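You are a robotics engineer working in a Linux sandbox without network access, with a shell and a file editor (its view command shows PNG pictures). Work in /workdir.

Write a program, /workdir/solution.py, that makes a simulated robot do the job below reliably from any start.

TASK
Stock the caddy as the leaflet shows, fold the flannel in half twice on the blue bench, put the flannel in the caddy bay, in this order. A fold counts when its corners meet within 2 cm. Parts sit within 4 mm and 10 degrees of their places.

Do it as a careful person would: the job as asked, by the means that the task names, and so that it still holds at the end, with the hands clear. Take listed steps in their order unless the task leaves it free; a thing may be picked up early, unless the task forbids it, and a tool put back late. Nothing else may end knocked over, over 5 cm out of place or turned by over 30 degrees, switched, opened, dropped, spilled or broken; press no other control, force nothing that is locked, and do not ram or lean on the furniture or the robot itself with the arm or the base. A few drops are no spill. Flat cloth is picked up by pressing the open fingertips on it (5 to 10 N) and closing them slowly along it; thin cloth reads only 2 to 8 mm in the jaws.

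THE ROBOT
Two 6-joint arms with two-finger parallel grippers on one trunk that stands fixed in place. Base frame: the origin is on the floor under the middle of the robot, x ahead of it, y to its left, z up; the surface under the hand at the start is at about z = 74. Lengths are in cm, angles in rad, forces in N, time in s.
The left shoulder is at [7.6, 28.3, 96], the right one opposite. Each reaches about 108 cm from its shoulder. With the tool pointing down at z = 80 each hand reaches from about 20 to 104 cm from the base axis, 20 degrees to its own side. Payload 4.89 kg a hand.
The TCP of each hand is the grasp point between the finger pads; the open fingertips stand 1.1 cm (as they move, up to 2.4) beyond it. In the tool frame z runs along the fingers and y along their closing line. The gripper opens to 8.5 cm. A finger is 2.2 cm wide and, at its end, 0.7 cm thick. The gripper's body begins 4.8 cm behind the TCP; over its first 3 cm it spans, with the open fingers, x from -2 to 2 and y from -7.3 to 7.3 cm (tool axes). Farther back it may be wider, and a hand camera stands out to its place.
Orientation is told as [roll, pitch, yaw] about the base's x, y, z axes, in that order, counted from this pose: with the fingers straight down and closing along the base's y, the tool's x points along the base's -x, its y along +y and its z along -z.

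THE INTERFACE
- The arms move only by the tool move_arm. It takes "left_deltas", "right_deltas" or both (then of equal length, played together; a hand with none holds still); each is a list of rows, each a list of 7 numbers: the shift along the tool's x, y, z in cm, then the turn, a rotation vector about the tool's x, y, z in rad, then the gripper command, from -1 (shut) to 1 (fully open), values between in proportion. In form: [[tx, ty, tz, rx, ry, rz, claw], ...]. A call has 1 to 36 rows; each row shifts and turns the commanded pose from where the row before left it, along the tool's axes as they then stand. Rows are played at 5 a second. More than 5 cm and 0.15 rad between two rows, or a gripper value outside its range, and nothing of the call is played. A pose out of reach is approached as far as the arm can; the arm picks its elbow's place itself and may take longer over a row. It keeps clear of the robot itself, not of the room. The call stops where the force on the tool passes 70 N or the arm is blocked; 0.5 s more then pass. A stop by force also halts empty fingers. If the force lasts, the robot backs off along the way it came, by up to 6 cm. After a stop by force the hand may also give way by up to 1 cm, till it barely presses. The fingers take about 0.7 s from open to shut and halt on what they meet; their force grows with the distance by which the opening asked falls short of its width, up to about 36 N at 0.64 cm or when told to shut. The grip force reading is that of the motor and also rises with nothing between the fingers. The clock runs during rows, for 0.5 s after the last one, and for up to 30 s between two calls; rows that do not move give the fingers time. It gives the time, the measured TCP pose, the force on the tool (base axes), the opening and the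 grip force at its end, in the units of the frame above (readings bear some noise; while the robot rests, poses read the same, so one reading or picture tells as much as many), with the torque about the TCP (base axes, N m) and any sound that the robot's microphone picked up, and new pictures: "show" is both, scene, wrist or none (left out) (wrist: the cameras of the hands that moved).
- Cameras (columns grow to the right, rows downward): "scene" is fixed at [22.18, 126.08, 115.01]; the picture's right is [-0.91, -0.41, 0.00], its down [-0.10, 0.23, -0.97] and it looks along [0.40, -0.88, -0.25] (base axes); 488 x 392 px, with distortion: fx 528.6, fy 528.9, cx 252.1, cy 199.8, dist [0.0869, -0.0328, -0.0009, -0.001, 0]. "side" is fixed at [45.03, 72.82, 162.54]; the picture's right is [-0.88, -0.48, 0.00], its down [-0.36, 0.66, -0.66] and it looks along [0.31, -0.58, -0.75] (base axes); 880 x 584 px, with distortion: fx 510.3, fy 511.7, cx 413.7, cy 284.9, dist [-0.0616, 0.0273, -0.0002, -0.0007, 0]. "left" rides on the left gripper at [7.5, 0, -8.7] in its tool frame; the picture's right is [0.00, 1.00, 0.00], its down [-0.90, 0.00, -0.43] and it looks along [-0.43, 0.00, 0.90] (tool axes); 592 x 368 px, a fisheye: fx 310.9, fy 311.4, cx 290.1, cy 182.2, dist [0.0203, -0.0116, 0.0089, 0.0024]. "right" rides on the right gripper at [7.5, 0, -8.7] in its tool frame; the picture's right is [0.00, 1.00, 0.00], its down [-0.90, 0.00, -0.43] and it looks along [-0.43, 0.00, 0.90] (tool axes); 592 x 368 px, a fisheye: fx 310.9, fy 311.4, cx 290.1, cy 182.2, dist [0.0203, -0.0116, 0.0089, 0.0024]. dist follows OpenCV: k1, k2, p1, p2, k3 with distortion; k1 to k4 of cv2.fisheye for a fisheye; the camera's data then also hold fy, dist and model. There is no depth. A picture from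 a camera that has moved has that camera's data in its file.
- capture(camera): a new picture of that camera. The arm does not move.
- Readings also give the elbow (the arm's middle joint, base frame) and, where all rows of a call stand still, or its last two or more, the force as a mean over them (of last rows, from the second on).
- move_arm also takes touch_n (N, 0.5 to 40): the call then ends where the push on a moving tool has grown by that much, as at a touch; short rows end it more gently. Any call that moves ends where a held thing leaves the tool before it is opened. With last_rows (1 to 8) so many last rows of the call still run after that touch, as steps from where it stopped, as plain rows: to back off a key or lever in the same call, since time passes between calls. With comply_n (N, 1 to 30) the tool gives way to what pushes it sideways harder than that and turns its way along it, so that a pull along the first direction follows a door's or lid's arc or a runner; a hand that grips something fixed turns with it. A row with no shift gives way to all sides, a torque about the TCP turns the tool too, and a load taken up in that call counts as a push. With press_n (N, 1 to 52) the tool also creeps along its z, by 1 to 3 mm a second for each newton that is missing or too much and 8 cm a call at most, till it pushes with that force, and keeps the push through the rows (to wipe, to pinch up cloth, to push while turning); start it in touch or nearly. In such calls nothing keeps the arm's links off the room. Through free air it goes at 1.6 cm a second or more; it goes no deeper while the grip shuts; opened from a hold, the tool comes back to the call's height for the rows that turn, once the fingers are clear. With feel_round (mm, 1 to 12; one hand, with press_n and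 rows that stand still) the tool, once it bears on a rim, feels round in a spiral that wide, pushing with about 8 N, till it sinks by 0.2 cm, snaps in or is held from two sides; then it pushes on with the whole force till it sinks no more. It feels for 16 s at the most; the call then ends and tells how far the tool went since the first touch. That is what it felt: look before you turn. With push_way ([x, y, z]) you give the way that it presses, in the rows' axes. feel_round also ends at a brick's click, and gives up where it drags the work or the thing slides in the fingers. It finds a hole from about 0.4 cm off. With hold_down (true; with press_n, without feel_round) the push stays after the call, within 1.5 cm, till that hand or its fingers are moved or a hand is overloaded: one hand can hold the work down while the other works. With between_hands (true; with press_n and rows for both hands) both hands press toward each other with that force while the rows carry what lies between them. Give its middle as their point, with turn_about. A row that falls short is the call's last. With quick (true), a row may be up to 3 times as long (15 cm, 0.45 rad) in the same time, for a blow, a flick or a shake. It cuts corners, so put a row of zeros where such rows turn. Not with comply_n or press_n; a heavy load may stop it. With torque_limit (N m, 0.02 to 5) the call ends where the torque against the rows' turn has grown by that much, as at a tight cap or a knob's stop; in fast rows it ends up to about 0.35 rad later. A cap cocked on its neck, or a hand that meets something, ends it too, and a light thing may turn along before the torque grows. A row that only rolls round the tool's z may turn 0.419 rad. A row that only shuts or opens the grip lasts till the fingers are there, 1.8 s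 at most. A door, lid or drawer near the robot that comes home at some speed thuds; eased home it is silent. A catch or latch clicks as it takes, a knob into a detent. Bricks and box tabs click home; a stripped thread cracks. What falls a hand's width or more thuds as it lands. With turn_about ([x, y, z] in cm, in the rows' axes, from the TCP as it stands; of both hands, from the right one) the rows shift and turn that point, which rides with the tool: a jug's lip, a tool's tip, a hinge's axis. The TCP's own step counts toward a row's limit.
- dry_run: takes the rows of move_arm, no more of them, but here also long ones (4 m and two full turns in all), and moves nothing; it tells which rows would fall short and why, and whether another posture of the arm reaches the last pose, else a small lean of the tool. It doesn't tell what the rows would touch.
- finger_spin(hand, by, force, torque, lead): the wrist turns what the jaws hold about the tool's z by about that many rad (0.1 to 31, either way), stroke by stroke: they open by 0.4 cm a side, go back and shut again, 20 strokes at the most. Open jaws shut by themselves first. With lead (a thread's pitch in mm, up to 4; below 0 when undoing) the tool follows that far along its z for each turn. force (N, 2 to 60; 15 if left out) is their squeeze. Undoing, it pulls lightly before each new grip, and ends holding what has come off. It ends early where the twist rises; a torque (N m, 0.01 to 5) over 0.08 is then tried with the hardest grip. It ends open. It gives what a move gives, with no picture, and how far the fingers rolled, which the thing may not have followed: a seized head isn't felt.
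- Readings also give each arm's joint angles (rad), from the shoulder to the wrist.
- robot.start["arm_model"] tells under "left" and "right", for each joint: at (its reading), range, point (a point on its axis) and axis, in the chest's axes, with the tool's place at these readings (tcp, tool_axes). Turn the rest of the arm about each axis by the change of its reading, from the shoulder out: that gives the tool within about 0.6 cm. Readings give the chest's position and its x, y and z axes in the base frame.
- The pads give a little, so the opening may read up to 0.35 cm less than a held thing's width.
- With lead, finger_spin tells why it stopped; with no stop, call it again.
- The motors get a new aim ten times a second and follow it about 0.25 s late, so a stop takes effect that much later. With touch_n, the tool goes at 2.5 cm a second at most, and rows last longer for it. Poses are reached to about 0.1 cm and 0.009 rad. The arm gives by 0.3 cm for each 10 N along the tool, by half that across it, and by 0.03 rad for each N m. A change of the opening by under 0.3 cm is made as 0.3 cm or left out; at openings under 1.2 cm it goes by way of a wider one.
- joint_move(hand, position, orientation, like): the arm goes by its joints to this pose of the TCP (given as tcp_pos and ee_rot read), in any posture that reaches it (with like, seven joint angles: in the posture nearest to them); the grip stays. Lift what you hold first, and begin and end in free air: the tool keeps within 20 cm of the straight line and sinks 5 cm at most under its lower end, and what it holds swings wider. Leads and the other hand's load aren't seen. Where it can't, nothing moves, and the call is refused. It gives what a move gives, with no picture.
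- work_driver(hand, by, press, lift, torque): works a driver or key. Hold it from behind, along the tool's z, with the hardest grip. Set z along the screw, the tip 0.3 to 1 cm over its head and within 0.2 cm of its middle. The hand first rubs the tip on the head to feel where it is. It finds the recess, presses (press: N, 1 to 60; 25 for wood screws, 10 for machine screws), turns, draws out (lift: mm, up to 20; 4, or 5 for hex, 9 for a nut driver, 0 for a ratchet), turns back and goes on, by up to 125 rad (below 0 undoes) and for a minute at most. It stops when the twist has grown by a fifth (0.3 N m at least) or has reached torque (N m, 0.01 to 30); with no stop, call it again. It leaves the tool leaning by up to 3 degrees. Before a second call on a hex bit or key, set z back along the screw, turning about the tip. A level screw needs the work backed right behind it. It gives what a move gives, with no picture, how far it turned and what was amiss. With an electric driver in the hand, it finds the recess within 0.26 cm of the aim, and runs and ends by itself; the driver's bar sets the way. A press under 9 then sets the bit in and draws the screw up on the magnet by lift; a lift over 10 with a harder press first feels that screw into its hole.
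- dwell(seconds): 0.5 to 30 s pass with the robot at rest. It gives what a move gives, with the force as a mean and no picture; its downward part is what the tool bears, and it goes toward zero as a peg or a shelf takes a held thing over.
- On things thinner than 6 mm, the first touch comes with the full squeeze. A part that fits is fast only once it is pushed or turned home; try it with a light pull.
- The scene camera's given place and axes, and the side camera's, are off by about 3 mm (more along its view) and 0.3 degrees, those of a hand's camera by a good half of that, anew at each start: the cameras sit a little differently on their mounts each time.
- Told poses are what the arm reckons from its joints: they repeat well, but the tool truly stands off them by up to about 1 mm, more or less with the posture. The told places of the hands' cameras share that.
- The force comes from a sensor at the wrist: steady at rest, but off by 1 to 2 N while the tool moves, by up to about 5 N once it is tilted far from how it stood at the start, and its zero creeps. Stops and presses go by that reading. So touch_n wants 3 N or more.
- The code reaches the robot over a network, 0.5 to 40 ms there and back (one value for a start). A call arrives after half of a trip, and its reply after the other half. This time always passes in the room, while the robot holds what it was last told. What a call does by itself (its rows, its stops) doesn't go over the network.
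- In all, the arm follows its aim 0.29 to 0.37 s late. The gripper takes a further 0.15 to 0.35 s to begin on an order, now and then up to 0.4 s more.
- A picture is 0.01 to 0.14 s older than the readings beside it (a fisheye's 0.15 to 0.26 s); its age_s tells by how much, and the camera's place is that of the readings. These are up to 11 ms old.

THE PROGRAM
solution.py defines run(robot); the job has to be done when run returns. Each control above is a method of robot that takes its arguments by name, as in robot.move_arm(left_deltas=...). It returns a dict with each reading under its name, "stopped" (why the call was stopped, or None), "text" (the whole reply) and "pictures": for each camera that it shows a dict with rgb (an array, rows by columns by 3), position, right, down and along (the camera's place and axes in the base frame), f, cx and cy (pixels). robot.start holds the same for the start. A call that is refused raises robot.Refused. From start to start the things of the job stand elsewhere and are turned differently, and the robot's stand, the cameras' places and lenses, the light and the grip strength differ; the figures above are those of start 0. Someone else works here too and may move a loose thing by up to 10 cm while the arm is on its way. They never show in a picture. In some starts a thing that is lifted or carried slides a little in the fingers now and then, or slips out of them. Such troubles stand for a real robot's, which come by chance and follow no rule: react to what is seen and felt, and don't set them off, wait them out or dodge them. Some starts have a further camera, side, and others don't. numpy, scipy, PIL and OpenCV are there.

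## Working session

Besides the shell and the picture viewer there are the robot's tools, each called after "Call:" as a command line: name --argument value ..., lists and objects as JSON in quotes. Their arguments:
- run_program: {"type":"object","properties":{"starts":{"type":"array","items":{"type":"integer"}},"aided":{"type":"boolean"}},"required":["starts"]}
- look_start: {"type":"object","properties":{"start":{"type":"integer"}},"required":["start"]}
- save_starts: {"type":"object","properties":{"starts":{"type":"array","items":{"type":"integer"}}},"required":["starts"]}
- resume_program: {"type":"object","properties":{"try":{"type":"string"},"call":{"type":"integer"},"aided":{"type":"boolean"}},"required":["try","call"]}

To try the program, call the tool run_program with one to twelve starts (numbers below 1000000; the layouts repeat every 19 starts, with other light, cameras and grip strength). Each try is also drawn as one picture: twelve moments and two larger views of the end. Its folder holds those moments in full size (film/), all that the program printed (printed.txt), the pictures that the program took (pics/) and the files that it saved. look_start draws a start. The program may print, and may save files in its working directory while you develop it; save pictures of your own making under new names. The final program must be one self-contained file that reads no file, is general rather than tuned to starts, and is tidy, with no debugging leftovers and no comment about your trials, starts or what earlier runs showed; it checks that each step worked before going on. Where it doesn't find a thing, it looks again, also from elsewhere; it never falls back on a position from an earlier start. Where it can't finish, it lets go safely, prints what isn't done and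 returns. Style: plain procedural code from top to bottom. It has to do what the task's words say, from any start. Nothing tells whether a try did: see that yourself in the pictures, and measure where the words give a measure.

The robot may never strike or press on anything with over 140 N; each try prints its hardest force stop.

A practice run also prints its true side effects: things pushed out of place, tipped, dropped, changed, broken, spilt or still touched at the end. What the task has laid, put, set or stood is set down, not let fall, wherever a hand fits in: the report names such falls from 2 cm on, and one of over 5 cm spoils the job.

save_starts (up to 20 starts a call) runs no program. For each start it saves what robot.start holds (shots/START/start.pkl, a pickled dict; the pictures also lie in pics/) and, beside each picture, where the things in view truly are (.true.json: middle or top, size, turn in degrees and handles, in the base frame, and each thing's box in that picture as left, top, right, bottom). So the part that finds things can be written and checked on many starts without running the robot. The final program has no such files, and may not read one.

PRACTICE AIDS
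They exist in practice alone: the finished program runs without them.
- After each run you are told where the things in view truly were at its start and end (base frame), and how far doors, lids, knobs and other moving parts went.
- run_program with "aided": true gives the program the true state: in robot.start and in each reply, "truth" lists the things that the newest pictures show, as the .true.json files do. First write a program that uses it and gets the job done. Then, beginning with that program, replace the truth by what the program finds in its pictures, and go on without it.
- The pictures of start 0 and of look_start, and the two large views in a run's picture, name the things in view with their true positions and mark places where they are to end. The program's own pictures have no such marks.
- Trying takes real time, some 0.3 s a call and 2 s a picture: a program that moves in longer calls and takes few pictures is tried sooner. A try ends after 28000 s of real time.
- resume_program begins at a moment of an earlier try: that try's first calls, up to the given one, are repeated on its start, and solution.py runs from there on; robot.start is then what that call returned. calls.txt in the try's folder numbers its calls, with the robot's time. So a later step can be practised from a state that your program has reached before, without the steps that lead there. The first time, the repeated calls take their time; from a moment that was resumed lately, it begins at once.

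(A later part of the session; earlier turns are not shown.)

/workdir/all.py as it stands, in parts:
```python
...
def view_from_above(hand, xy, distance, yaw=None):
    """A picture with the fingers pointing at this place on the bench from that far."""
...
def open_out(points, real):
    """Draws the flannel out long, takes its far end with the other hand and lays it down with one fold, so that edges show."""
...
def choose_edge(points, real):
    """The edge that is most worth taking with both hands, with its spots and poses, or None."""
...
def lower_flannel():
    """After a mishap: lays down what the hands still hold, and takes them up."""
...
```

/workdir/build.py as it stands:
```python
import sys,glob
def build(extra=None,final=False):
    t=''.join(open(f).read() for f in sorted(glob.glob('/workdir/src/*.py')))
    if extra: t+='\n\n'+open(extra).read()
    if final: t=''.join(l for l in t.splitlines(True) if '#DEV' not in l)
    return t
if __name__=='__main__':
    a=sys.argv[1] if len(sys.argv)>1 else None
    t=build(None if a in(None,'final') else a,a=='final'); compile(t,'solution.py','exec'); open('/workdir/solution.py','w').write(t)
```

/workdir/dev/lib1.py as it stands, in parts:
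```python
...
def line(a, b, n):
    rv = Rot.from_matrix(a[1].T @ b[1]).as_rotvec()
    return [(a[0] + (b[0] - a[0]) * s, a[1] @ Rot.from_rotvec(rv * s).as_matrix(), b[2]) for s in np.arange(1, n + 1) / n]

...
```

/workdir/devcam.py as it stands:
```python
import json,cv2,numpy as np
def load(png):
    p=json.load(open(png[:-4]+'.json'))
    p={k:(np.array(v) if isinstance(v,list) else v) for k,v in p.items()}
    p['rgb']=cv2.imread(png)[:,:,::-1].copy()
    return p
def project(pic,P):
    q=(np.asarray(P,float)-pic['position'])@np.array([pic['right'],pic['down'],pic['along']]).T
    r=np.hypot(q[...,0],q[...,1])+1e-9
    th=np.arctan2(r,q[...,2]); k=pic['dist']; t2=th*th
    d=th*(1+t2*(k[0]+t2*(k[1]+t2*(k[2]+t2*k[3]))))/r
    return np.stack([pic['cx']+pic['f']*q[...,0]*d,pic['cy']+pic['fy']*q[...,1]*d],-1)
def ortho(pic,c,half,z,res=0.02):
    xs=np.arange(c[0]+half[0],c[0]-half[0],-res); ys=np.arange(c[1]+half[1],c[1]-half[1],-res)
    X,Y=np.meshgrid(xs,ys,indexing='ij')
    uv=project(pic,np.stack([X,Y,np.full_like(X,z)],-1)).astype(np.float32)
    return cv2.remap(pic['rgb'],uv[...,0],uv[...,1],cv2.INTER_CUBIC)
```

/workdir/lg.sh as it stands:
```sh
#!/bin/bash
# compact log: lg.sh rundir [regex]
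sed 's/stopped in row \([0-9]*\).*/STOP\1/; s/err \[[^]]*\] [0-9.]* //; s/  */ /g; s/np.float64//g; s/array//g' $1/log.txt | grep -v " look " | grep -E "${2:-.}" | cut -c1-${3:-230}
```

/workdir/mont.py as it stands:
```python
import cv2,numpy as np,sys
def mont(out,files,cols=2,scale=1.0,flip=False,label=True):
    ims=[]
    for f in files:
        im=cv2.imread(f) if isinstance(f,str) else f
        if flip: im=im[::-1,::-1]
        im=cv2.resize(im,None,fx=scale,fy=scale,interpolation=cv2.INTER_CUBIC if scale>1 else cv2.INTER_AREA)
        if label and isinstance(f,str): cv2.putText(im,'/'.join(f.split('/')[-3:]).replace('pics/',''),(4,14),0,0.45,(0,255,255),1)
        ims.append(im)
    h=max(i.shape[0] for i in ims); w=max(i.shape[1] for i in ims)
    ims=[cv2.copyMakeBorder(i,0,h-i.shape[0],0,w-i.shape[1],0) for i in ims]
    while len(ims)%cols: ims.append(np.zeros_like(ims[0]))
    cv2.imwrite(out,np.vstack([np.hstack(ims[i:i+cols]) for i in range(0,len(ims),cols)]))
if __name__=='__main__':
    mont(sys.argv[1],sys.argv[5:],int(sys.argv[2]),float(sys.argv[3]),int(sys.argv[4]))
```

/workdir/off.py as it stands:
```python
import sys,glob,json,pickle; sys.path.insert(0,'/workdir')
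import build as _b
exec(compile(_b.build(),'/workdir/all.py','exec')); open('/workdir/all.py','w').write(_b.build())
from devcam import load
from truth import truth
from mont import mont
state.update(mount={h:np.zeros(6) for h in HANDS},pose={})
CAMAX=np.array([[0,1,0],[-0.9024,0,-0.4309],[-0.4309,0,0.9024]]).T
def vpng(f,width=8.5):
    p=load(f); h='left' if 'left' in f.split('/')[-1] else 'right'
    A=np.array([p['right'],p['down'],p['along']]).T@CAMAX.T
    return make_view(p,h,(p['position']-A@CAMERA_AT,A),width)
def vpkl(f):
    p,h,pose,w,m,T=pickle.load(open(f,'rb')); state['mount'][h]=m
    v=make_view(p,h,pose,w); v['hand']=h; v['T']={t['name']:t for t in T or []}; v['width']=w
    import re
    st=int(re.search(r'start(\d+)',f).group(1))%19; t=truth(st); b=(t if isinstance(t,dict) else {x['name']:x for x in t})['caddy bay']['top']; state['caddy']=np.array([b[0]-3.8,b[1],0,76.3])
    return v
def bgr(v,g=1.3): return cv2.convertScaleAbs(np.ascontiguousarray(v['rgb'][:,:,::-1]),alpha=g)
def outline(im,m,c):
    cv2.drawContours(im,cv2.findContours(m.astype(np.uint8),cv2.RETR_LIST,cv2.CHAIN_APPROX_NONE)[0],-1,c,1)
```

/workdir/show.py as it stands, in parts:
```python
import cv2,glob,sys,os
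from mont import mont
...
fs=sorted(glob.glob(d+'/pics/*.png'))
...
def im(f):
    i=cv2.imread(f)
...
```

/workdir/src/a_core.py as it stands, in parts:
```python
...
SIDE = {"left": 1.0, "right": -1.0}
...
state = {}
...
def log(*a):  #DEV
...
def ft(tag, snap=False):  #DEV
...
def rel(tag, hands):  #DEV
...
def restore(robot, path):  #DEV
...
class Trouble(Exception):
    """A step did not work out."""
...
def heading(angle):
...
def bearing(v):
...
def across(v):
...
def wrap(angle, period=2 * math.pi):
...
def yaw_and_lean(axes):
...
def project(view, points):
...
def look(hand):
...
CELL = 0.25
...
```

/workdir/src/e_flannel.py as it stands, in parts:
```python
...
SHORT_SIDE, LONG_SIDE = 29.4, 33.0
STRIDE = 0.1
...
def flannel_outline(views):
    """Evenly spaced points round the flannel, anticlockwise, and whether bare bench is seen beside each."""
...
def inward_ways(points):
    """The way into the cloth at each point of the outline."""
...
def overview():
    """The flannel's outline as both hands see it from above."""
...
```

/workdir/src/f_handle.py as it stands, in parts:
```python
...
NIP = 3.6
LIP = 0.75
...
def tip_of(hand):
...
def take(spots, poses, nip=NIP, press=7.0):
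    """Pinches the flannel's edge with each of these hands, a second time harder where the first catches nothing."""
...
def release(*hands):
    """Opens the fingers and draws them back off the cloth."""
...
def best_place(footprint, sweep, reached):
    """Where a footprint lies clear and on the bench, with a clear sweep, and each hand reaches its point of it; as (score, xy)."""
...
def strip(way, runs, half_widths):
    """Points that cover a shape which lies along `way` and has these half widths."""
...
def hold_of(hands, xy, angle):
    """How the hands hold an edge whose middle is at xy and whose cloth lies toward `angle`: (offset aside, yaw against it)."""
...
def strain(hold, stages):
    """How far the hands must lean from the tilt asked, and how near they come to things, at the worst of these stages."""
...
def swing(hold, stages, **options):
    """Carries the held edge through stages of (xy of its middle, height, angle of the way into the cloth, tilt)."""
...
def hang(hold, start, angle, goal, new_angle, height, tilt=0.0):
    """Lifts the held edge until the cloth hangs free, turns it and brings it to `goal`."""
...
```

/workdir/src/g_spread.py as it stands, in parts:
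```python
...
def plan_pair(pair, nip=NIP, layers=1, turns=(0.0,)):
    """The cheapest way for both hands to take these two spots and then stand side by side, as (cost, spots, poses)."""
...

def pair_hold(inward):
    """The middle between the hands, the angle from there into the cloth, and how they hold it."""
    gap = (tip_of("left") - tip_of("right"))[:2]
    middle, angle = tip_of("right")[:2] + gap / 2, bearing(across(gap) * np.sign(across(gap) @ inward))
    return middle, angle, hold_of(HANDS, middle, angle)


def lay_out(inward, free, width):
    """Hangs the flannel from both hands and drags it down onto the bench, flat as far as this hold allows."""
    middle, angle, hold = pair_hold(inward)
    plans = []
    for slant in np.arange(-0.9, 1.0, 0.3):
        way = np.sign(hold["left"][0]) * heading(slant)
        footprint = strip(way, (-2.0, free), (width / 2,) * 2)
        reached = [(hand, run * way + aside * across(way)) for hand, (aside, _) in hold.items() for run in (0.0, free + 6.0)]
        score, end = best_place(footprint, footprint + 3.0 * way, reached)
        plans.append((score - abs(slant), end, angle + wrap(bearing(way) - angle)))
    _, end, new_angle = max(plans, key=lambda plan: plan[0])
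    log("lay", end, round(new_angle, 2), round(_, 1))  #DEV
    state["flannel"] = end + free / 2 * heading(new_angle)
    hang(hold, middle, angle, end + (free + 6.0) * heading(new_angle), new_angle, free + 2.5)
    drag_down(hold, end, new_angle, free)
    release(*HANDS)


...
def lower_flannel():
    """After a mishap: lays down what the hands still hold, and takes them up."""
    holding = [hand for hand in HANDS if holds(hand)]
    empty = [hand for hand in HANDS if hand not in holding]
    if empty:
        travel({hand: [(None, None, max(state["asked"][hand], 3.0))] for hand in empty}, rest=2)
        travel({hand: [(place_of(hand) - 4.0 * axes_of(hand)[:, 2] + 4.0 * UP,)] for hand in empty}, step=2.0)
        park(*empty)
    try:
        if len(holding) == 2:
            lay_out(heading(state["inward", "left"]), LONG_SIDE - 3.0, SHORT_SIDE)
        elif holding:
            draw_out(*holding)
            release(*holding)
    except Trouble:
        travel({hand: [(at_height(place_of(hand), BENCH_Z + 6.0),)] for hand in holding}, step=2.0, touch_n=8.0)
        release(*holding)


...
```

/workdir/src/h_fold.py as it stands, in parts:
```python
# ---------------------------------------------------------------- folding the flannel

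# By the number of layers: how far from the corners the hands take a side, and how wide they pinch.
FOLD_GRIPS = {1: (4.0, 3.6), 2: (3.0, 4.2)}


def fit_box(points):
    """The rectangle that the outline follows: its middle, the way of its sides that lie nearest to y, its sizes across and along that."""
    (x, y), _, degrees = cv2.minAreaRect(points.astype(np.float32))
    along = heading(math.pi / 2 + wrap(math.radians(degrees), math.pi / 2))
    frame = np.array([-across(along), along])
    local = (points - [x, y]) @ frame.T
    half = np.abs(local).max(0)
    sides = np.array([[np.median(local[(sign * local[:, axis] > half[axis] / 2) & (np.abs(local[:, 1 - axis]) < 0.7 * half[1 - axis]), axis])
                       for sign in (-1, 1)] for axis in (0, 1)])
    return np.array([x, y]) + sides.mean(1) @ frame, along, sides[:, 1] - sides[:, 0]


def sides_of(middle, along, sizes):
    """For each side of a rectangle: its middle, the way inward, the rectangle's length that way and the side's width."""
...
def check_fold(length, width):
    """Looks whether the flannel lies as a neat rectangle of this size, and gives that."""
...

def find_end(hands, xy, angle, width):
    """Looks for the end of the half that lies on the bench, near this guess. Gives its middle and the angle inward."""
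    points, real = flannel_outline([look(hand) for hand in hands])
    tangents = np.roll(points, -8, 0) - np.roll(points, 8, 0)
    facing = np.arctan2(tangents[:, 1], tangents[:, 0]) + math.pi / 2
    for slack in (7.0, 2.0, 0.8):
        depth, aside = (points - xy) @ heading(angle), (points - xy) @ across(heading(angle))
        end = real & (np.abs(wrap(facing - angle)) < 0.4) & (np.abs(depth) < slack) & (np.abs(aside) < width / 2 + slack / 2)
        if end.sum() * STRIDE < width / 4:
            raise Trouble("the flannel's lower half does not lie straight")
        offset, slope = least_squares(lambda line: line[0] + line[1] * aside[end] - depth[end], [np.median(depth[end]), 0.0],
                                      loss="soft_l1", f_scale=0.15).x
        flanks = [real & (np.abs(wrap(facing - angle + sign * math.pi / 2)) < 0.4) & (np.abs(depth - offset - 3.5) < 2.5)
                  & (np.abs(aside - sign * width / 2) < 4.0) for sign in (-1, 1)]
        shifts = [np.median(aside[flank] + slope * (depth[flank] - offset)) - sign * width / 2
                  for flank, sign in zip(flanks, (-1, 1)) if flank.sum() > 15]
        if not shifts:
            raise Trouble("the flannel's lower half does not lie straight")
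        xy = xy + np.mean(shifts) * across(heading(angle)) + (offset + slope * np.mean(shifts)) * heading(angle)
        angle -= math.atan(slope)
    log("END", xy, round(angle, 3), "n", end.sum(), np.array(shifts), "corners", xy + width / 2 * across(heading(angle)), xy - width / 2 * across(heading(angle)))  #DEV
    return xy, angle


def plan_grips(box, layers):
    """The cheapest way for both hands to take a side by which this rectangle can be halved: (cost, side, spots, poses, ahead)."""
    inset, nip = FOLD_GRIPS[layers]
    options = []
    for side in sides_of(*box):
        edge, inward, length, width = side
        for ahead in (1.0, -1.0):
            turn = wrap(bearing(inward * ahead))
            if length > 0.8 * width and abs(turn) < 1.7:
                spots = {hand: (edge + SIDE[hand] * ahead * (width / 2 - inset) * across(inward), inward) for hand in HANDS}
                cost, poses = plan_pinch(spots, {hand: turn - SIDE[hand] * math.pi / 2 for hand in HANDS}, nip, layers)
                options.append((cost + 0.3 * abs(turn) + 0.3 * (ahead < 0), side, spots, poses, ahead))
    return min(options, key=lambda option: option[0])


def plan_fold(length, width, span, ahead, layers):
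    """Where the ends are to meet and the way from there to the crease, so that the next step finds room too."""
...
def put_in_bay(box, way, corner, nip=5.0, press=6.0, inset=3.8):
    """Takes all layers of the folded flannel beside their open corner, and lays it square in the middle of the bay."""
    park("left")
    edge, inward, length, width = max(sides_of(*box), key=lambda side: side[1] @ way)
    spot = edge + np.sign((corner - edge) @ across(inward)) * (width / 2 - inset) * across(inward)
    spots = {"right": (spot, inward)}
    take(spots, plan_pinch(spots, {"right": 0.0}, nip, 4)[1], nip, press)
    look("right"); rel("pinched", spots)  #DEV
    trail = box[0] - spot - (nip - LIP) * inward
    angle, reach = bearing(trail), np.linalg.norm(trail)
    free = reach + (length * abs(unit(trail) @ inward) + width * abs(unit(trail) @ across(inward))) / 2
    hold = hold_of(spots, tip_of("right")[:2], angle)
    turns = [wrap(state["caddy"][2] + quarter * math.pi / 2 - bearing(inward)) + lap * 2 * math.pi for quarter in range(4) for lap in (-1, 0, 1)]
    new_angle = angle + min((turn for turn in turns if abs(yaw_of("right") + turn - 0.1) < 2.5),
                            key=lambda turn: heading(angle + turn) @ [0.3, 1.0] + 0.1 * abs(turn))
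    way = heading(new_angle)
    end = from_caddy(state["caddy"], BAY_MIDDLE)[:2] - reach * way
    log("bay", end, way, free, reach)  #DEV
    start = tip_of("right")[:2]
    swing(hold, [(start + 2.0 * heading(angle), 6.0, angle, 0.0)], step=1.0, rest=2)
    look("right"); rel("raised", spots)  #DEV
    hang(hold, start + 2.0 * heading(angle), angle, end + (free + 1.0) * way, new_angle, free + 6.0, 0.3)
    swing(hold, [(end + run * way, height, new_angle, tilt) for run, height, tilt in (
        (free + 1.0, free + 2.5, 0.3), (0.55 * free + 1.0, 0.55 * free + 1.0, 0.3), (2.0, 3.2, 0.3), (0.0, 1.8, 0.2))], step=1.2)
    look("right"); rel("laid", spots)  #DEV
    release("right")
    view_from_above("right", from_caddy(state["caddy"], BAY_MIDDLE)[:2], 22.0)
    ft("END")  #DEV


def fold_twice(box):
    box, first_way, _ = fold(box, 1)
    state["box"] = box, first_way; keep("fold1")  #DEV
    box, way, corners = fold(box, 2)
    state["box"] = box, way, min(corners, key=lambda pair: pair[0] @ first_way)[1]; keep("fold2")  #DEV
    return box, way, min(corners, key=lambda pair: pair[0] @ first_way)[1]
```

View /workdir/v/a.png

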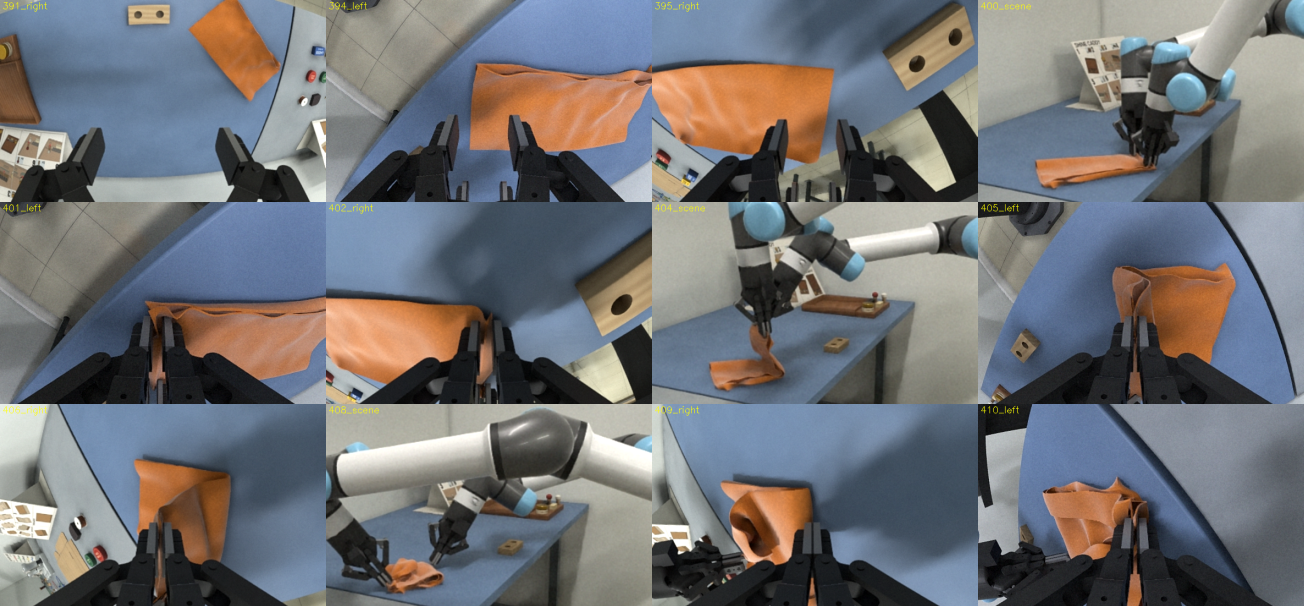

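```bash
cd /workdir; python3 - <<'EOF'
t=open('src/h_fold.py').read()
a=t.index('def fit_box('); b=t.index('def find_end(')
keep=t[a:b]
new='''# ---------------------------------------------------------------- folding the flannel

TUCK = NIP - LIP
FLIP_INSETS = (2.0, 2.8)


'''+keep+'''def find_end(hands, xy, angle, width):
    """Looks for the end of the half that lies on the bench, near this guess. Gives its middle, the angle inward and its width."""
    points, real = flannel_outline([look(hand) for hand in hands])
    inward = inward_ways(points)
    for slack in (7.0, 2.0, 0.8):
        way, side = heading(angle), across(heading(angle))
        depth, aside = (points - xy) @ way, (points - xy) @ side
        end = real & (inward @ way > 0.92) & (np.abs(depth) < slack) & (np.abs(aside) < width / 2 + slack / 2)
        if end.sum() * STRIDE < width / 4:
            raise Trouble("the flannel's lower half does not lie straight")
        offset, slope = least_squares(lambda line: line[0] + line[1] * aside[end] - depth[end], [np.median(depth[end]), 0.0],
                                      loss="soft_l1", f_scale=0.15).x
        flanks = [real & (sign * inward @ side < -0.92) & (np.abs(depth - offset - slope * aside - 3.5) < 2.5)
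                  & (np.abs(aside - sign * width / 2) < 5.0) for sign in (-1, 1)]
        shifts = [np.median(aside[flank] + slope * (depth[flank] - offset - slope * aside[flank])) - sign * width / 2
                  for flank, sign in zip(flanks, (-1, 1)) if flank.sum() > 15]
        if not shifts:
            raise Trouble("the flannel's lower half does not lie straight")
        xy = xy + np.mean(shifts) * side + (offset + slope * np.mean(shifts)) * way
        angle -= math.atan(slope)
        width += shifts[-1] - shifts[0]
    corners = [xy + sign * width / 2 * across(heading(angle)) for sign in (-1, 1)]
    gaps = [np.linalg.norm(points - corner, axis=1).min() for corner in corners]
    log("END", xy, round(angle, 3), "width", round(width, 2), "n", end.sum(), len(shifts), "corners", *corners, "gaps", np.array(gaps))  #DEV
    return xy, angle, width, max(gaps)


def flip_stages(end, angle, length, tilt, *sweeps):
    """Stages on the arc that takes a side over to the far end, by the angle swept."""
    radius = (length - TUCK) / 2
    return [(end - radius * (1 + math.cos(sweep)) * heading(angle), 0.8 + max(0.85 * radius * math.sin(sweep), 0.5), angle,
             -tilt * max(0.0, (sweep - 1.2) / 1.94)) for sweep in sweeps]


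def plan_flip(box, first_way):
    """The cheapest way for both hands to take a short side of the halved flannel over to the other: (cost, side, spots, poses, tilt)."""
    options = [(math.inf,)]
    for side in sides_of(*box):
        edge, inward, length, width = side
        crease = across(inward) * np.sign(across(inward) @ first_way)
        pair = [(edge - (width / 2 - FLIP_INSETS[0]) * crease, inward), (edge + (width / 2 - FLIP_INSETS[1]) * crease, inward)]
        cost, spots, poses = plan_pair(pair, layers=2) if length > width else (0.0, None, None)
        if poses:
            angle = bearing(inward)
            hold = {hand: ((spots[hand][0] - edge) @ across(inward), yaw_and_lean(poses[hand][1])[0] - angle) for hand in HANDS}
            options += [(cost + 0.6 - tilt + 2.0 * strain(hold, flip_stages(edge + length * inward, angle, length, tilt, 1.6, math.pi)),
                         side, spots, poses, tilt) for tilt in (0.6, 0.3, 0.0)]
    return min(options, key=lambda option: option[0])


def halving_stages(end, angle, length, *runs_and_heights):
    """Stages for the held edge, in shares of the length that hangs from it."""
    return [(end + run * (length - TUCK) * heading(angle), height * (length - TUCK), angle, 0.0) for run, height in runs_and_heights]


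def plan_halving(hold, angle, length, width):
    """Where the ends are to meet and the angle from there to the crease, so that the second fold finds room and reach too."""
    plans = []
    for slant in (-1.1, -0.9, -0.7, -0.5, -0.3, 0.0, 0.3, 0.5, 0.7, 0.9, 1.1):
        way = np.sign(hold["left"][0]) * heading(slant)
        new_angle = angle + wrap(bearing(way) - angle)
        reached = [(hand, run * way + aside * across(way)) for hand, (aside, _) in hold.items() for run in (0.0, 0.6 * length)]
        reached += [(hand, (length / 2 - FLIP_INSETS[1] if SIDE[hand] * way[1] >= 0 else FLIP_INSETS[0]) * way + sign * width / 2 * across(way))
                    for hand in HANDS for sign in (-1, 1)]
        score, end = best_place(strip(way, (-1.5, length / 2 + 1.0), (width / 2 + 1.0,) * 2), strip(way, (-3.0, 0.6 * length), (width / 2,) * 2), reached)
        effort = strain(hold, halving_stages(end, new_angle, length, (-0.15, 1.1), (0.74, 0.33), (0.07, 0.03)))
        cost = 2.0 * effort + (plan_flip((end + length / 4 * way, across(way), (length / 2, width)), way)[0] if effort < math.inf else 0.0)
        log("plan", slant, end, round(score, 2), round(effort, 2), round(cost, 2))  #DEV
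        plans.append((0.5 * score - cost, end, new_angle))
    score, end, new_angle = max(plans, key=lambda plan: plan[0])
    if score == -math.inf:
        raise Trouble("there is no place in reach to fold the flannel")
    return end, new_angle


def first_fold(insets, width):
    """Hangs the flannel by the edge that both hands hold, drags its lower half onto the bench and brings the held half back over it.

    Gives the rectangle that it then makes and the way from the ends to the crease.
    """
    middle, angle, hold = pair_hold()
    length = SHORT_SIDE + LONG_SIDE - width
    end, new_angle = plan_halving(hold, angle, length, width)
    state["flannel"] = end + length / 4 * heading(new_angle)
    hang(hold, middle, angle, end - 4.5 * heading(new_angle), new_angle, LONG_SIDE - TUCK + 2.8)
    hold = {hand: (np.sign(aside) * (width / 2 - insets[hand] - 0.5), yaw) for hand, (aside, yaw) in hold.items()}
    swing(hold, halving_stages(end, new_angle, length, (-0.15, 1.1), (0.38, 0.6), (0.74, 0.33)), step=2.0)
    rel("laid", HANDS)  #DEV
    swing(hold, halving_stages(end, new_angle, length, (0.55, 0.39), (0.36, 0.36)), step=1.5, rest=2)
    rel("half", HANDS)  #DEV
    end, new_angle, seen_width, gap = find_end(HANDS, end, new_angle, width)
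    width = min((SHORT_SIDE, LONG_SIDE), key=lambda side: abs(side - seen_width))
    if abs(seen_width - width) > 1.5 or gap > 1.5:
        raise Trouble("the flannel's lower half does not lie flat")
    hold = {hand: (np.sign(aside) * (seen_width / 2 - insets[hand]), yaw) for hand, (aside, yaw) in hold.items()}
    swing(hold, [(end + (TUCK - 0.4 + run) * heading(new_angle), height, new_angle, 0.0)
                 for run, height in ((3.2, 6.5), (0.4, 3.1), (-0.2, 1.6), (0.0, 0.8))], step=1.0)
    rel("down", HANDS); [look(h) for h in HANDS]  #DEV
    release(*HANDS)
    return check_fold((SHORT_SIDE + LONG_SIDE - width) / 2, width), heading(new_angle)


def second_fold(box, first_way):
    """Takes both layers of a short side and lays them over on the other short side.

    Gives the rectangle that the flannel then makes, and the place of its four corners.
    """
    cost, *plan = plan_flip(box, first_way)
    if cost == math.inf:
        raise Trouble("the halved flannel is out of reach")
    (edge, inward, length, width), spots, poses, tilt = plan
    log("flip", round(cost, 2), edge, tilt)  #DEV
    take(spots, poses)
    rel("pinched", HANDS); [look(h) for h in HANDS]  #DEV
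    angle, end = bearing(inward), edge + length * inward
    hold = hold_of(HANDS, edge, angle)
    swing(hold, flip_stages(end, angle, length, tilt, 0.35, 0.8, 1.2, 1.6), step=1.5, rest=2)
    rel("top", HANDS)  #DEV
    end, back, _, _ = find_end(HANDS, end, angle + math.pi, width)
    angle += wrap(back - math.pi - angle)
    swing(hold, flip_stages(end, angle, length, tilt, 2.0, 2.4, 2.75, 3.0, math.pi), step=1.2)
    rel("down", HANDS); [look(h) for h in HANDS]  #DEV
    release(*HANDS)
    [look(h) for h in HANDS]  #DEV
    crease = across(heading(angle)) * np.sign(across(heading(angle)) @ first_way)
    return check_fold(length / 2, width), end - width / 2 * crease


def put_in_bay(box, way, corner, nip=5.0, press=6.0, inset=3.8):
'''
b=t.index('    """Takes all layers of the folded'); c=t.index('def fold_twice(')
new+=t[b:c].rstrip()+'\n'
open('src/h_fold.py','w').write(new)

t=open('src/g_spread.py').read()
a=t.index('def pair_hold('); b=t.index('    plans = []\n    for slant in np.arange(-0.9')
t=t[:a]+'''def pair_hold(inward=None):
    """The middle between the hands, the angle from there into the cloth, and how they hold it.

    Without `inward` the hands hold one edge, and each is to turn its bit of it square to the line between them.
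    """
    gap = (tip_of("left") - tip_of("right"))[:2]
    ways = {hand: heading(state["inward", hand]) for hand in HANDS}
    middle = tip_of("right")[:2] + gap / 2
    angle = bearing(across(gap) * np.sign(across(gap) @ (sum(ways.values()) if inward is None else inward)))
    hold = hold_of(HANDS, middle, angle)
    if inward is None:
        hold = {hand: (aside, yaw - wrap(bearing(ways[hand]) - angle)) for hand, (aside, yaw) in hold.items()}
    return middle, angle, hold


def lay_out(inward=None, free=LONG_SIDE - 3.0, width=LONG_SIDE - 2.0):
    """Hangs the flannel from both hands and drags it down onto the bench, flat as far as this hold allows."""
    middle, angle, hold = pair_hold(inward)
'''+t[b:]
t=t.replace('lay_out(heading(state["inward", "left"]), LONG_SIDE - 3.0, SHORT_SIDE)','lay_out()')
open('src/g_spread.py','w').write(t)
EOF
cat > t13.py <<'EOF'
from off import *
import time
S=pickle.load(open('runs/014_start0/s0309.pkl','rb')); state.update(S); state['logf']=sys.stdout; state['reply']={'time':0}; state['t0']=time.time()
base={k:state[k].copy() for k in ('room','inside')}
for dx,dy in eval(sys.argv[1]):
  for k in base: state[k]=ndimage.shift(base[k],(dx/CELL,dy/CELL),order=0,mode='nearest')
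  for L,W,ah in eval(sys.argv[2]):
    hold={h:(ah*SIDE[h]*(W/2-4), -SIDE[h]*math.pi/2-(ah<0)*math.pi) for h in HANDS}
    t=time.time()
    lf=state.pop('logf') if len(sys.argv)<4 else None
    try: end,ang=plan_halving(hold,(ah<0)*math.pi,L,W)
    except Trouble as e: print(dx,dy,L,W,ah,e); state['logf']=sys.stdout; continue
    way=heading(ang); state['logf']=sys.stdout
    g=plan_flip((end+L/4*way,across(way),(L/2,W)),way); print(dx,dy,L,W,ah,'->',end,round(ang,2),'t',round(time.time()-t,1),"flip",round(g[0],2),[v[0] for v in g[2].values()],g[4],[np.r_[yaw_and_lean(p[1])] for p in g[3].values()])
EOF
python3 t13.py "[(0,0),(5,5)]" "[(33,29.4,1)]" v | grep -v place
```

```text
[0|309|0] plan -1.1 [76.  4.] 0.34 0.3 2.25
[0|309|0] plan -0.9 [75.  2.] 2.24 0.32 2.36
[0|309|1] plan -0.7 [73. -3.] 4.58 0.3 2.26
[0|309|1] plan -0.5 [73. -4.] 4.85 0.27 2.47
[0|309|1] plan -0.3 [74. -4.] 5.09 0.24 2.65
[0|309|2] plan 0.0 [77.  0.] 4.58 0.17 inf
[0|309|2] plan 0.3 [77.  4.] 2.87 0.32 2.96
[0|309|2] plan 0.5 [70.  0.] -0.51 0.85 4.55
[0|309|2] plan 0.7 [73. -3.] -0.98 0.85 inf
[0|309|2] plan 0.9 [75. -6.] -1.08 0.85 inf
[0|309|3] plan 1.1 [76. -8.] -1.24 0.26 inf
0 0 33 29.4 1 -> [73. -3.] -0.7 t 2.7 flip 1.66 [array([ 65.06, -15.53]), array([ 74.01, -23.07])] 0.0 [array([-0.7 ,  0.15, -0.04]), array([ 2.44, -0.07,  0.14])]
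[0|309|3] plan -1.1 [81.  8.] -4.67 0.38 2.91
[0|309|3] plan -0.9 [79.  5.] -2.93 0.38 2.92
[0|309|3] plan -0.7 [77.  3.] 0.72 0.33 2.75
[0|309|4] plan -0.5 [76. -1.] 3.86 0.32 2.7
[0|309|4] plan -0.3 [77. -3.] 4.01 0.3 2.98
[0|309|4] plan 0.0 [ 68. -10.] 2.1 0.08 4.72
[0|309|4] plan 0.3 [73.  3.] -0.94 0.85 inf
[0|309|5] plan 0.5 [75.  1.] -1.67 0.85 inf
[0|309|5] plan 0.7 [77. -3.] -4.14 0.85 inf
[0|309|5] plan 0.9 [79. -6.] -6.93 0.36 inf
[0|309|5] plan 1.1 [81. -9.] -6.71 0.36 inf
5 5 33 29.4 1 -> [76. -1.] -0.5 t 2.5 flip 2.07 [array([ 70.71, -14.86]), array([ 80.98, -20.47])] 0.0 [array([-0.5 ,  0.15, -0.01]), array([ 2.64, -0.09,  0.12])]
```

```bash
cd /workdir; cat > src/i_main.py <<'EOF'


# ---------------------------------------------------------------- the job

def fold_flannel():
    """Spreads the flannel until a whole edge shows and folds it from there, anew after each mishap."""
    widest, stale = 0.0, 0
    for _ in range(state.get("rounds", 14)):
        try:
            points, real = overview()
            keep("round")  #DEV
            share = cv2.contourArea(points.astype(np.float32)) / (SHORT_SIDE * LONG_SIDE)
            stale = 0 if share > widest + 0.06 else stale + 1
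            widest = max(widest, share)
            choice = choose_edge(points, real) if share > 0.35 and stale < 3 else None
            log("ROUND", _, "share", round(share, 2), "stale", stale, choice and (round(choice[0]["span"], 1), choice[0]["whole"], choice[0]["insets"]))  #DEV
            if choice is None:
                widest = 0.0
                open_out(points, real)
                continue
            edge, spots, poses = choice
            take(spots, poses)
            if not edge["whole"]:
                lay_out()
                continue
            insets = {hand: edge["insets"][spots[hand] is edge["spots"][1]] for hand in HANDS}
            width = min((SHORT_SIDE, LONG_SIDE), key=lambda side: abs(edge["span"] + sum(insets.values()) + 0.5 - side))
            box, way = first_fold(insets, width)
            state["box"] = box, way; keep("fold1")  #DEV
            widest = 0.0
            box, corner = second_fold(box, way)
            state["box"] = box, way, corner; keep("fold2")  #DEV
            return box, way, corner
        except Trouble as trouble:
            log("TROUBLE", trouble); ft("trouble", True)  #DEV
            lower_flannel()
    raise Trouble("the flannel is not folded")
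EOF
cat > dev/e27.py <<'EOF'
def run(robot):
    restore(robot, "014_start0/s0309.pkl"); state["lenient"] = True; state["rounds"] = 1
    try:
        box, way, corner = fold_flannel()
        view_from_above("right", box[0], 14.0)
    except Trouble as t:
        log("END", t); ft("trouble", True); look("right"); look("left")
EOF
python3 build.py dev/e27.py
```

```text
(no output)
```

Call:
resume_program --try "014_start0" --call 309 --aided true

```text
start 0: the program ran to its end; ended at 558 s after 30 calls; force stops 0; side effects: none; picture: runs/030_start0/film.png
truly, at the start (base frame, cm): cream jar middle [77.6, 42.9, 76.3], turned -107.0 degrees; welt brush middle [89.7, 31.7, 75.9], turned -58.0 degrees; suede eraser middle [73.2, 13.4, 75.7], turned 69.0 degrees; white dauber middle [62.6, 19.9, 76.9], turned -127.0 degrees; red dauber middle [77.7, 27.4, 76.9], turned 180.0 degrees; flannel middle [91.1, 15.1, 75.8], its own corners [[97.4, 22.6, 74.4], [95.0, 13.3, 74.1], [95.9, 4.3, 76.1], [80.1, 21.1, 74.1]], 28% lying open; blue bench top [94.7, -9.7, 74.0], turned -90.0 degrees; caddy bay top [86.2, -43.2, 74.5], turned -90.0 degrees; dauber block middle [67.2, 7.3, 75.0], turned -90.0 degrees; shine caddy middle [82.4, -43.2, 75.5], turned -90.0 degrees
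truly, at the end (base frame, cm): cream jar middle [70.9, -35.3, 76.8], turned -137.0 degrees; welt brush middle [72.9, -44.5, 76.4], turned -90.0 degrees; suede eraser middle [68.9, -44.3, 76.2], turned 90.0 degrees; white dauber middle [69.0, -51.7, 77.3], turned -142.0 degrees; red dauber middle [72.9, -51.7, 77.3], turned 156.0 degrees; flannel middle [85.0, 25.6, 74.2], its own corners [[105.7, 30.1, 74.2], [83.0, 47.5, 74.1], [64.8, 20.0, 75.6], [88.1, 6.9, 76.2]], 96% lying open; blue bench top [94.7, -9.7, 74.0], turned -90.0 degrees; caddy bay top [86.2, -43.2, 74.5], turned -90.0 degrees; dauber block middle [67.2, 7.3, 75.0], turned -90.0 degrees; spool middle [92.7, 66.5, 75.1], turned -90.0 degrees; nail tin middle [82.2, 66.5, 74.8], turned -90.0 degrees; heel middle [92.7, 76.0, 74.8], turned -82.0 degrees
```

```bash
cd /workdir; d=$(ls -d runs/* | tail -1); echo $d; ./lg.sh $d "FT|REL|PINCH|END|BOX|edge|ROUND|TROUBLE|SHORT|flip|KEEP" 240; python3 show.py - -20: 4 0.55
```

```text
runs/030_start0
[498|312|4] FT overview [[60.8, -2.1, 74.1], [63.5, -31.4, 74.1], [94.2, -27.7, 76.0], [92.7, -2.1, 76.3]] open 0.94 top 76.3 sides [32. 29.4 31. 25.6] [42.1 41.4]
[498|312|4] KEEP round 312
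[498|312|4] edge [([64.79, -2.14]), ([89.72, -1.35])] 24.9 True 0.5 1.3
[498|312|4] edge [([89.72, -1.35]), ([64.79, -2.14])] 24.9 True 0.5 1.3
[498|312|4] edge [([ 67.72, -31.07]), ([ 91.14, -27.94])] 23.6 True 0.5 inf
[498|312|4] edge [([ 91.14, -27.94]), ([ 67.72, -31.07])] 23.6 True 0.5 inf
[498|312|4] edge [([93.98, -5.5 ]), ([ 95.07, -26.16])] 20.7 False 0.5 1.2
[498|312|4] edge [([ 94.57, -23.74]), ([93.77, -4.23])] 19.5 False 0.5 1.2
[498|312|4] ROUND 0 share 0.94 stale 0 ((24.9), np.True_, [(3.975801562990249), (3.9604017552919255)])
[502|314|9] edge shift left -0.12 -0.06
[502|315|10] edge shift right -0.51 -0.4
[517|319|49] PINCH left [64.92 -3.25] 3.6 h 0.03 w 0.28 5.5 ypl [ 0.03 0.07 -0.03]
[517|319|49] PINCH right [89.89 -1.98] 3.6 h 0.04 w 0.28 6.8 ypl [ 0.05 0.07 -0.03]
[529|322|97] FT hang [[97.0, -0.4, 107.0], [97.0, 0.2, 80.4], [79.4, -24.9, 81.3], [82.3, -26.2, 108.3]] open 0.08 top 108.3 sides [29.7 26.6 30.7 27.2] [39.6 41.1]
[533|324|115] FT laid [[76.1, 10.0, 83.0], [94.2, 1.3, 75.1], [77.5, -23.9, 74.9], [61.4, -14.3, 84.6]] open 0.73 top 84.6 sides [28.4 21.6 30.2 21.1] [34.9 37.5]
[533|324|115] REL laid left [73.45 7.91 82.87] 0.28
[533|324|115] REL laid right [ 61.95 -13.24 82.75] 0.25
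[536|326|127] FT half [[84.9, 5.5, 83.7], [94.2, 1.3, 75.1], [77.4, -23.9, 74.9], [70.3, -19.0, 85.5]] open 0.55 top 85.5 sides [28.6 13.3 30.3 13.7] [31.6 33. ]
[536|326|127] REL half left [82.4 3.16 83.53] 0.28
[536|326|127] REL half right [ 70.86 -17.96 83.55] 0.25
[536|328|130] END [ 88.02 -14.09] -3.709 width 33.0 n 139 1 corners [96.88 -0.17] [ 79.16 -28.01] gaps [16.44 1.53]
[536|328|130] TROUBLE the flannel's lower half does not lie flat
[536|329|132] FT trouble [[84.9, 5.5, 83.6], [94.2, 1.3, 75.1], [77.4, -23.9, 74.9], [70.3, -19.0, 85.5]] open 0.55 top 85.5 sides [28.6 13.3 30.3 13.7] [31.6 33. ]
[546|332|170] FT hang [[75.0, 51.0, 106.8], [75.4, 51.7, 80.8], [56.7, 28.7, 81.3], [57.7, 28.0, 108.2]] open 0.12 top 108.2 sides [28.8 26. 29.6 26.9] [38.5 40.3]
[558|336|204] END the flannel is not folded
[558|337|205] FT trouble [[105.7, 30.1, 74.2], [83.0, 47.5, 74.1], [64.8, 20.0, 75.6], [88.1, 6.9, 76.2]] open 0.96 top 76.2 sides [29.2 28.6 33. 26.7] [42.2 41. ]
```

View /workdir/v/a.png

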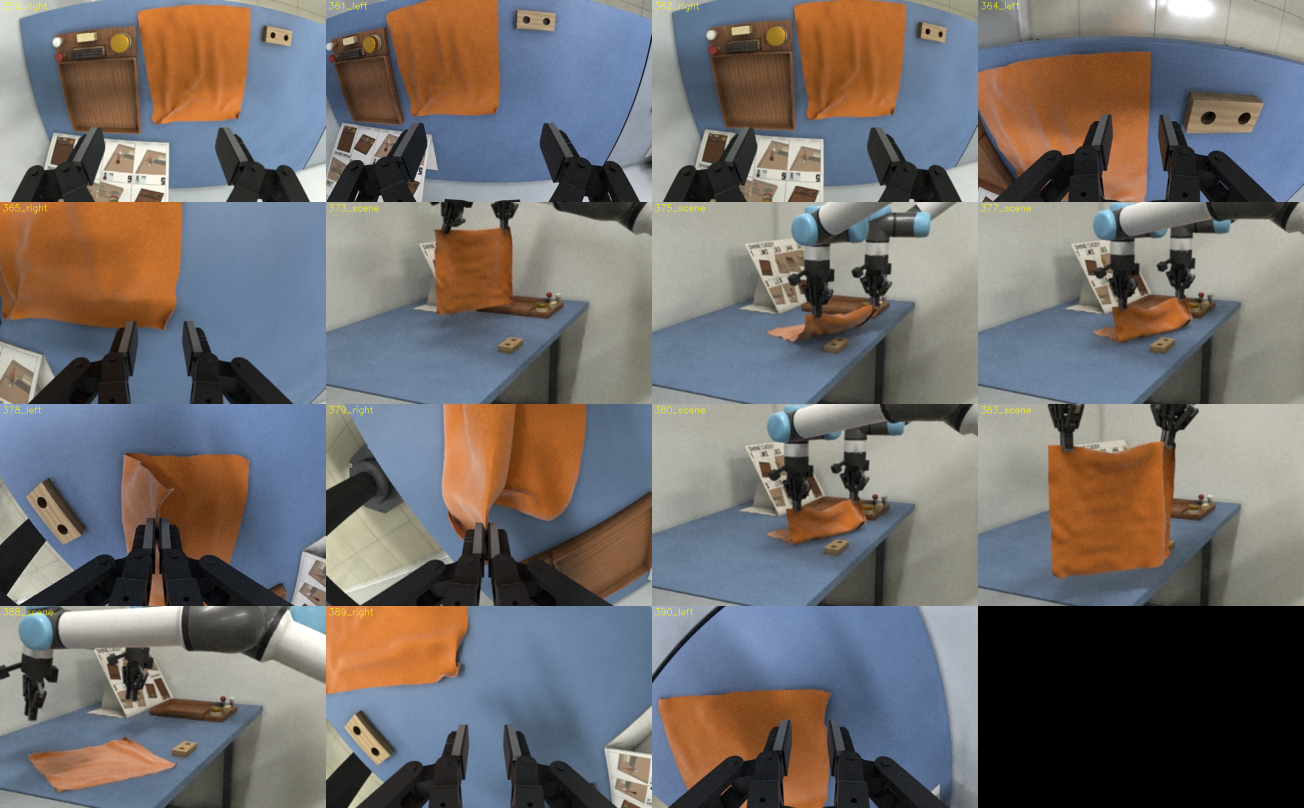

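```bash
cd /workdir; cat t6.py | head -30; python3 - <<'EOF'
from off import *
ims=[]
for n in (327,328):
    v=vpkl(f'runs/030_start0/v{n:04d}.pkl'); im=bgr(v)
    for p in [[84.9, 5.5, 83.7], [94.2, 1.3, 75.1], [77.4, -23.9, 74.9], [70.3, -19.0, 85.5]]:
        cv2.circle(im,tuple(np.round(project(v,np.array(p))).astype(int)),4,(0,255,0),1)
    for p in [[96.88,-0.17,74],[79.16,-28.01,74]]:
        cv2.circle(im,tuple(np.round(project(v,np.array(p))).astype(int)),4,(255,0,255),1)
    ims.append(im)
for f in ('373','375'):
    i=cv2.imread(glob.glob(f'runs/030_start0/pics/{f}_*.png')[0]); ims.append(cv2.resize(i[90:250,120:378],(592,368),interpolation=cv2.INTER_CUBIC))
mont('v/a.png',ims,2,1.0)
EOF
```

```text
from off import *
import time
def draw(vs,size=380,R=None):
    pts,real=flannel_outline(vs); cs=find_corners(pts,real); v=vs[0]
    c=(pts.min(0)+pts.max(0))/2; R=R or max((pts.max(0)-pts.min(0)).max()/2+4,12); k=size/(2*R)
    g=np.stack(np.mgrid[:size,:size],-1); xy=c+R-g/k
    px=project(v,np.concatenate([xy,np.full((size,size,1),74.1)],-1)).astype(np.float32)
    im=cv2.remap(bgr(v),px[...,0],px[...,1],cv2.INTER_LINEAR)
    P=lambda p: tuple(int(x) for x in ((c+R-np.asarray(p)[:2])*k)[::-1])
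    for p,r in zip(pts[::4],real[::4]): cv2.circle(im,P(p),1,(0,255,0) if r else (0,0,255),-1)
    T=vs[-1]['T'].get('flannel') or v['T'].get('flannel')
    if T:
        for i,q in enumerate(T['own_corners']): cv2.circle(im,P(q),5,(255,255,255),1)
    for q in cs:
        for a,l in zip(q['arms'],q['lengths']): cv2.line(im,P(q['apex']),P(q['apex']+a*min(l,3)),(0,255,255),1)
        cv2.putText(im,f"{q['score']:.1f}",P(q['apex']+q['inward']*3),0,0.45,(255,255,255),1)
    return im,P,pts,real
if __name__=='__main__':
    fs=[['005_start0/v0002','005_start0/v0003','005_start0/v0005','005_start0/v0006'],['008_start0/v0017','008_start0/v0018'],['009_start0/v0019','009_start0/v0020'],['009_start0/v0035','009_start0/v0036'],['010_start0/v0013'],['010_start0/v0039'],['007_start0/v0010'],['005_start7/v0146']]
    ims=[]
    for f in fs:
        t=time.time(); ims.append(draw([vpkl('runs/'+x+'.pkl') for x in f])[0]); print(time.time()-t)
    mont('v/a.png',ims,4,0.9)
```

View /workdir/v/a.png

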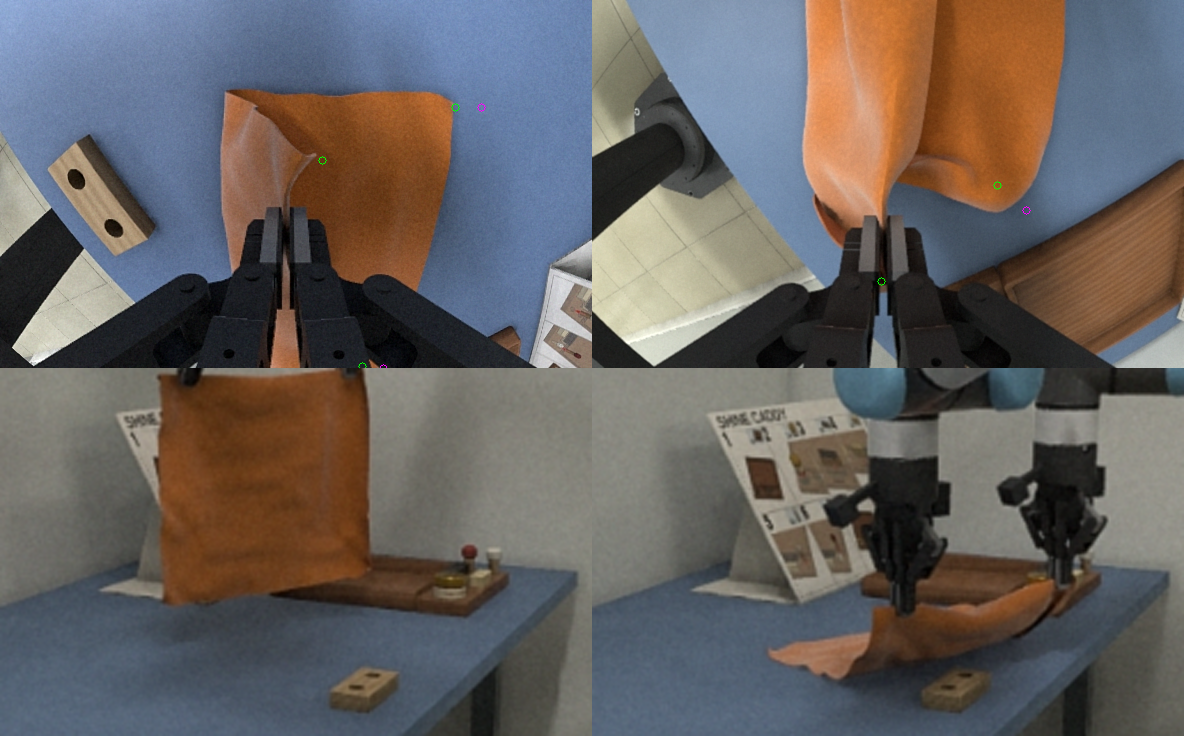

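```bash
cd /workdir; for d in runs/005_start* runs/011_start*; do echo == $d; grep -n "TROUBLE" $d/log.txt | head -4 | cut -c1-150; done; grep -B7 -A2 -m1 "TROUBLE" runs/011_start1/log.txt | cut -c1-220
```

```text
== runs/005_start0
== runs/005_start1
69:[77|51|85] TROUBLE the jar slipped out of the fingers
== runs/005_start5
== runs/005_start7
315:[343|254|762] TROUBLE the eraser does not go into its pocket
341:[364|272|795] TROUBLE the fingers met something beside the eraser
354:[376|281|809] TROUBLE the fingers met something beside the eraser
367:[388|290|822] TROUBLE the fingers met something beside the eraser
== runs/011_start0
312:[357|242|523] TROUBLE the fingers met something beside the flannel
436:[560|321|1172] TROUBLE the fingers did not catch the flannel
560:[740|400|1742] TROUBLE the fingers did not catch the flannel
== runs/011_start1
209:[236|163|314] TROUBLE the white dauber slipped out of the fingers
235:[258|181|345] TROUBLE the fingers met something beside the white dauber
248:[266|190|357] TROUBLE the fingers met something beside the white dauber
261:[275|199|369] TROUBLE the fingers met something beside the white dauber
== runs/011_start10
301:[340|232|462] TROUBLE an arm was stopped while it carried the flannel
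329:[384|252|563] TROUBLE an arm was stopped while it carried the flannel
352:[416|269|638] TROUBLE the fingers met something beside the flannel
370:[432|279|664] TROUBLE the fingers met something beside the flannel
== runs/011_start12
41:[50|29|79] TROUBLE the grip on the jar failed
250:[277|195|385] TROUBLE the grip on the white dauber failed
269:[294|210|407] TROUBLE the grip on the white dauber failed
288:[312|225|432] TROUBLE the grip on the white dauber failed
== runs/011_start2
118:[139|89|207] TROUBLE the brush slipped out of the fingers
137:[158|103|233] TROUBLE the grip on the brush failed
156:[179|118|260] TROUBLE the grip on the brush failed
173:[199|131|280] TROUBLE the grip on the brush failed
== runs/011_start3
321:[353|251|510] TROUBLE the fingers met something beside the flannel
339:[375|261|548] TROUBLE the fingers met something beside the flannel
357:[399|271|570] TROUBLE the fingers met something beside the flannel
375:[417|281|585] TROUBLE the fingers met something beside the flannel
== runs/011_start4
118:[137|90|194] TROUBLE the grip on the brush failed
220:[245|170|335] TROUBLE the fingers met something beside the white dauber
233:[252|179|346] TROUBLE the fingers met something beside the white dauber
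246:[259|188|356] TROUBLE the fingers met something beside the white dauber
== runs/011_start5
281:[321|217|506] TROUBLE the fingers did not catch the flannel
316:[365|239|620] TROUBLE the fingers did not catch the flannel
345:[419|260|783] TROUBLE the fingers did not catch the flannel
368:[452|273|869] TROUBLE an arm was stopped while it carried the flannel
[230|158|306]    mv right [64.42 19.84 80.29] err [ 0.01 -0.02 -0.03] 0.003 ypl [ 0.53 -0.    0.  ] F [0.3, -0.4, 0.3] w 4.37 0.1   
[232|159|308]    mv right [64.42 19.84 80.3 ] err [0.   0.   0.01] 0.000 ypl [ 0.53 -0.    0.  ] F [0.2, -0.5, 0.1] w 2.35 22.2   
[232|160|309]    look right
[234|161|311]    mv right [64.42 19.84 88.33] err [0.   0.   0.04] 0.007 ypl [ 0.52 -0.01 -0.  ] F [-0.2, -0.6, -0.5] w 2.35 22.3   
[234|161|311] held {'name': 'white dauber', 'width': 2.35, 'middle': array([0.  , 0.  , 3.34]), 'lean': -0.0, 'turn': 0.0}
[234|162|312]    look right
[236|163|314]    mv right [66.06 -7.73 88.27] err [-2.37 39.06  0.18] 0.304 ypl [0.3 0.  0. ] F [0.3, -0.7, -0.3] w 1.27 0.1 stopped in row 10 (right hand): the held thing left the tool; the commanded pose is now the mea
[236|163|314] TROUBLE the white dauber slipped out of the fingers
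[236|164|315]    look right
[237|165|316]    mv right [66.02 -7.78 89.96] err [-0.04 -0.05 -0.04] 0.002 ypl [0.3 0.  0. ] F [0.1, -0.4, -0.3] w 0.0 17.1   
```

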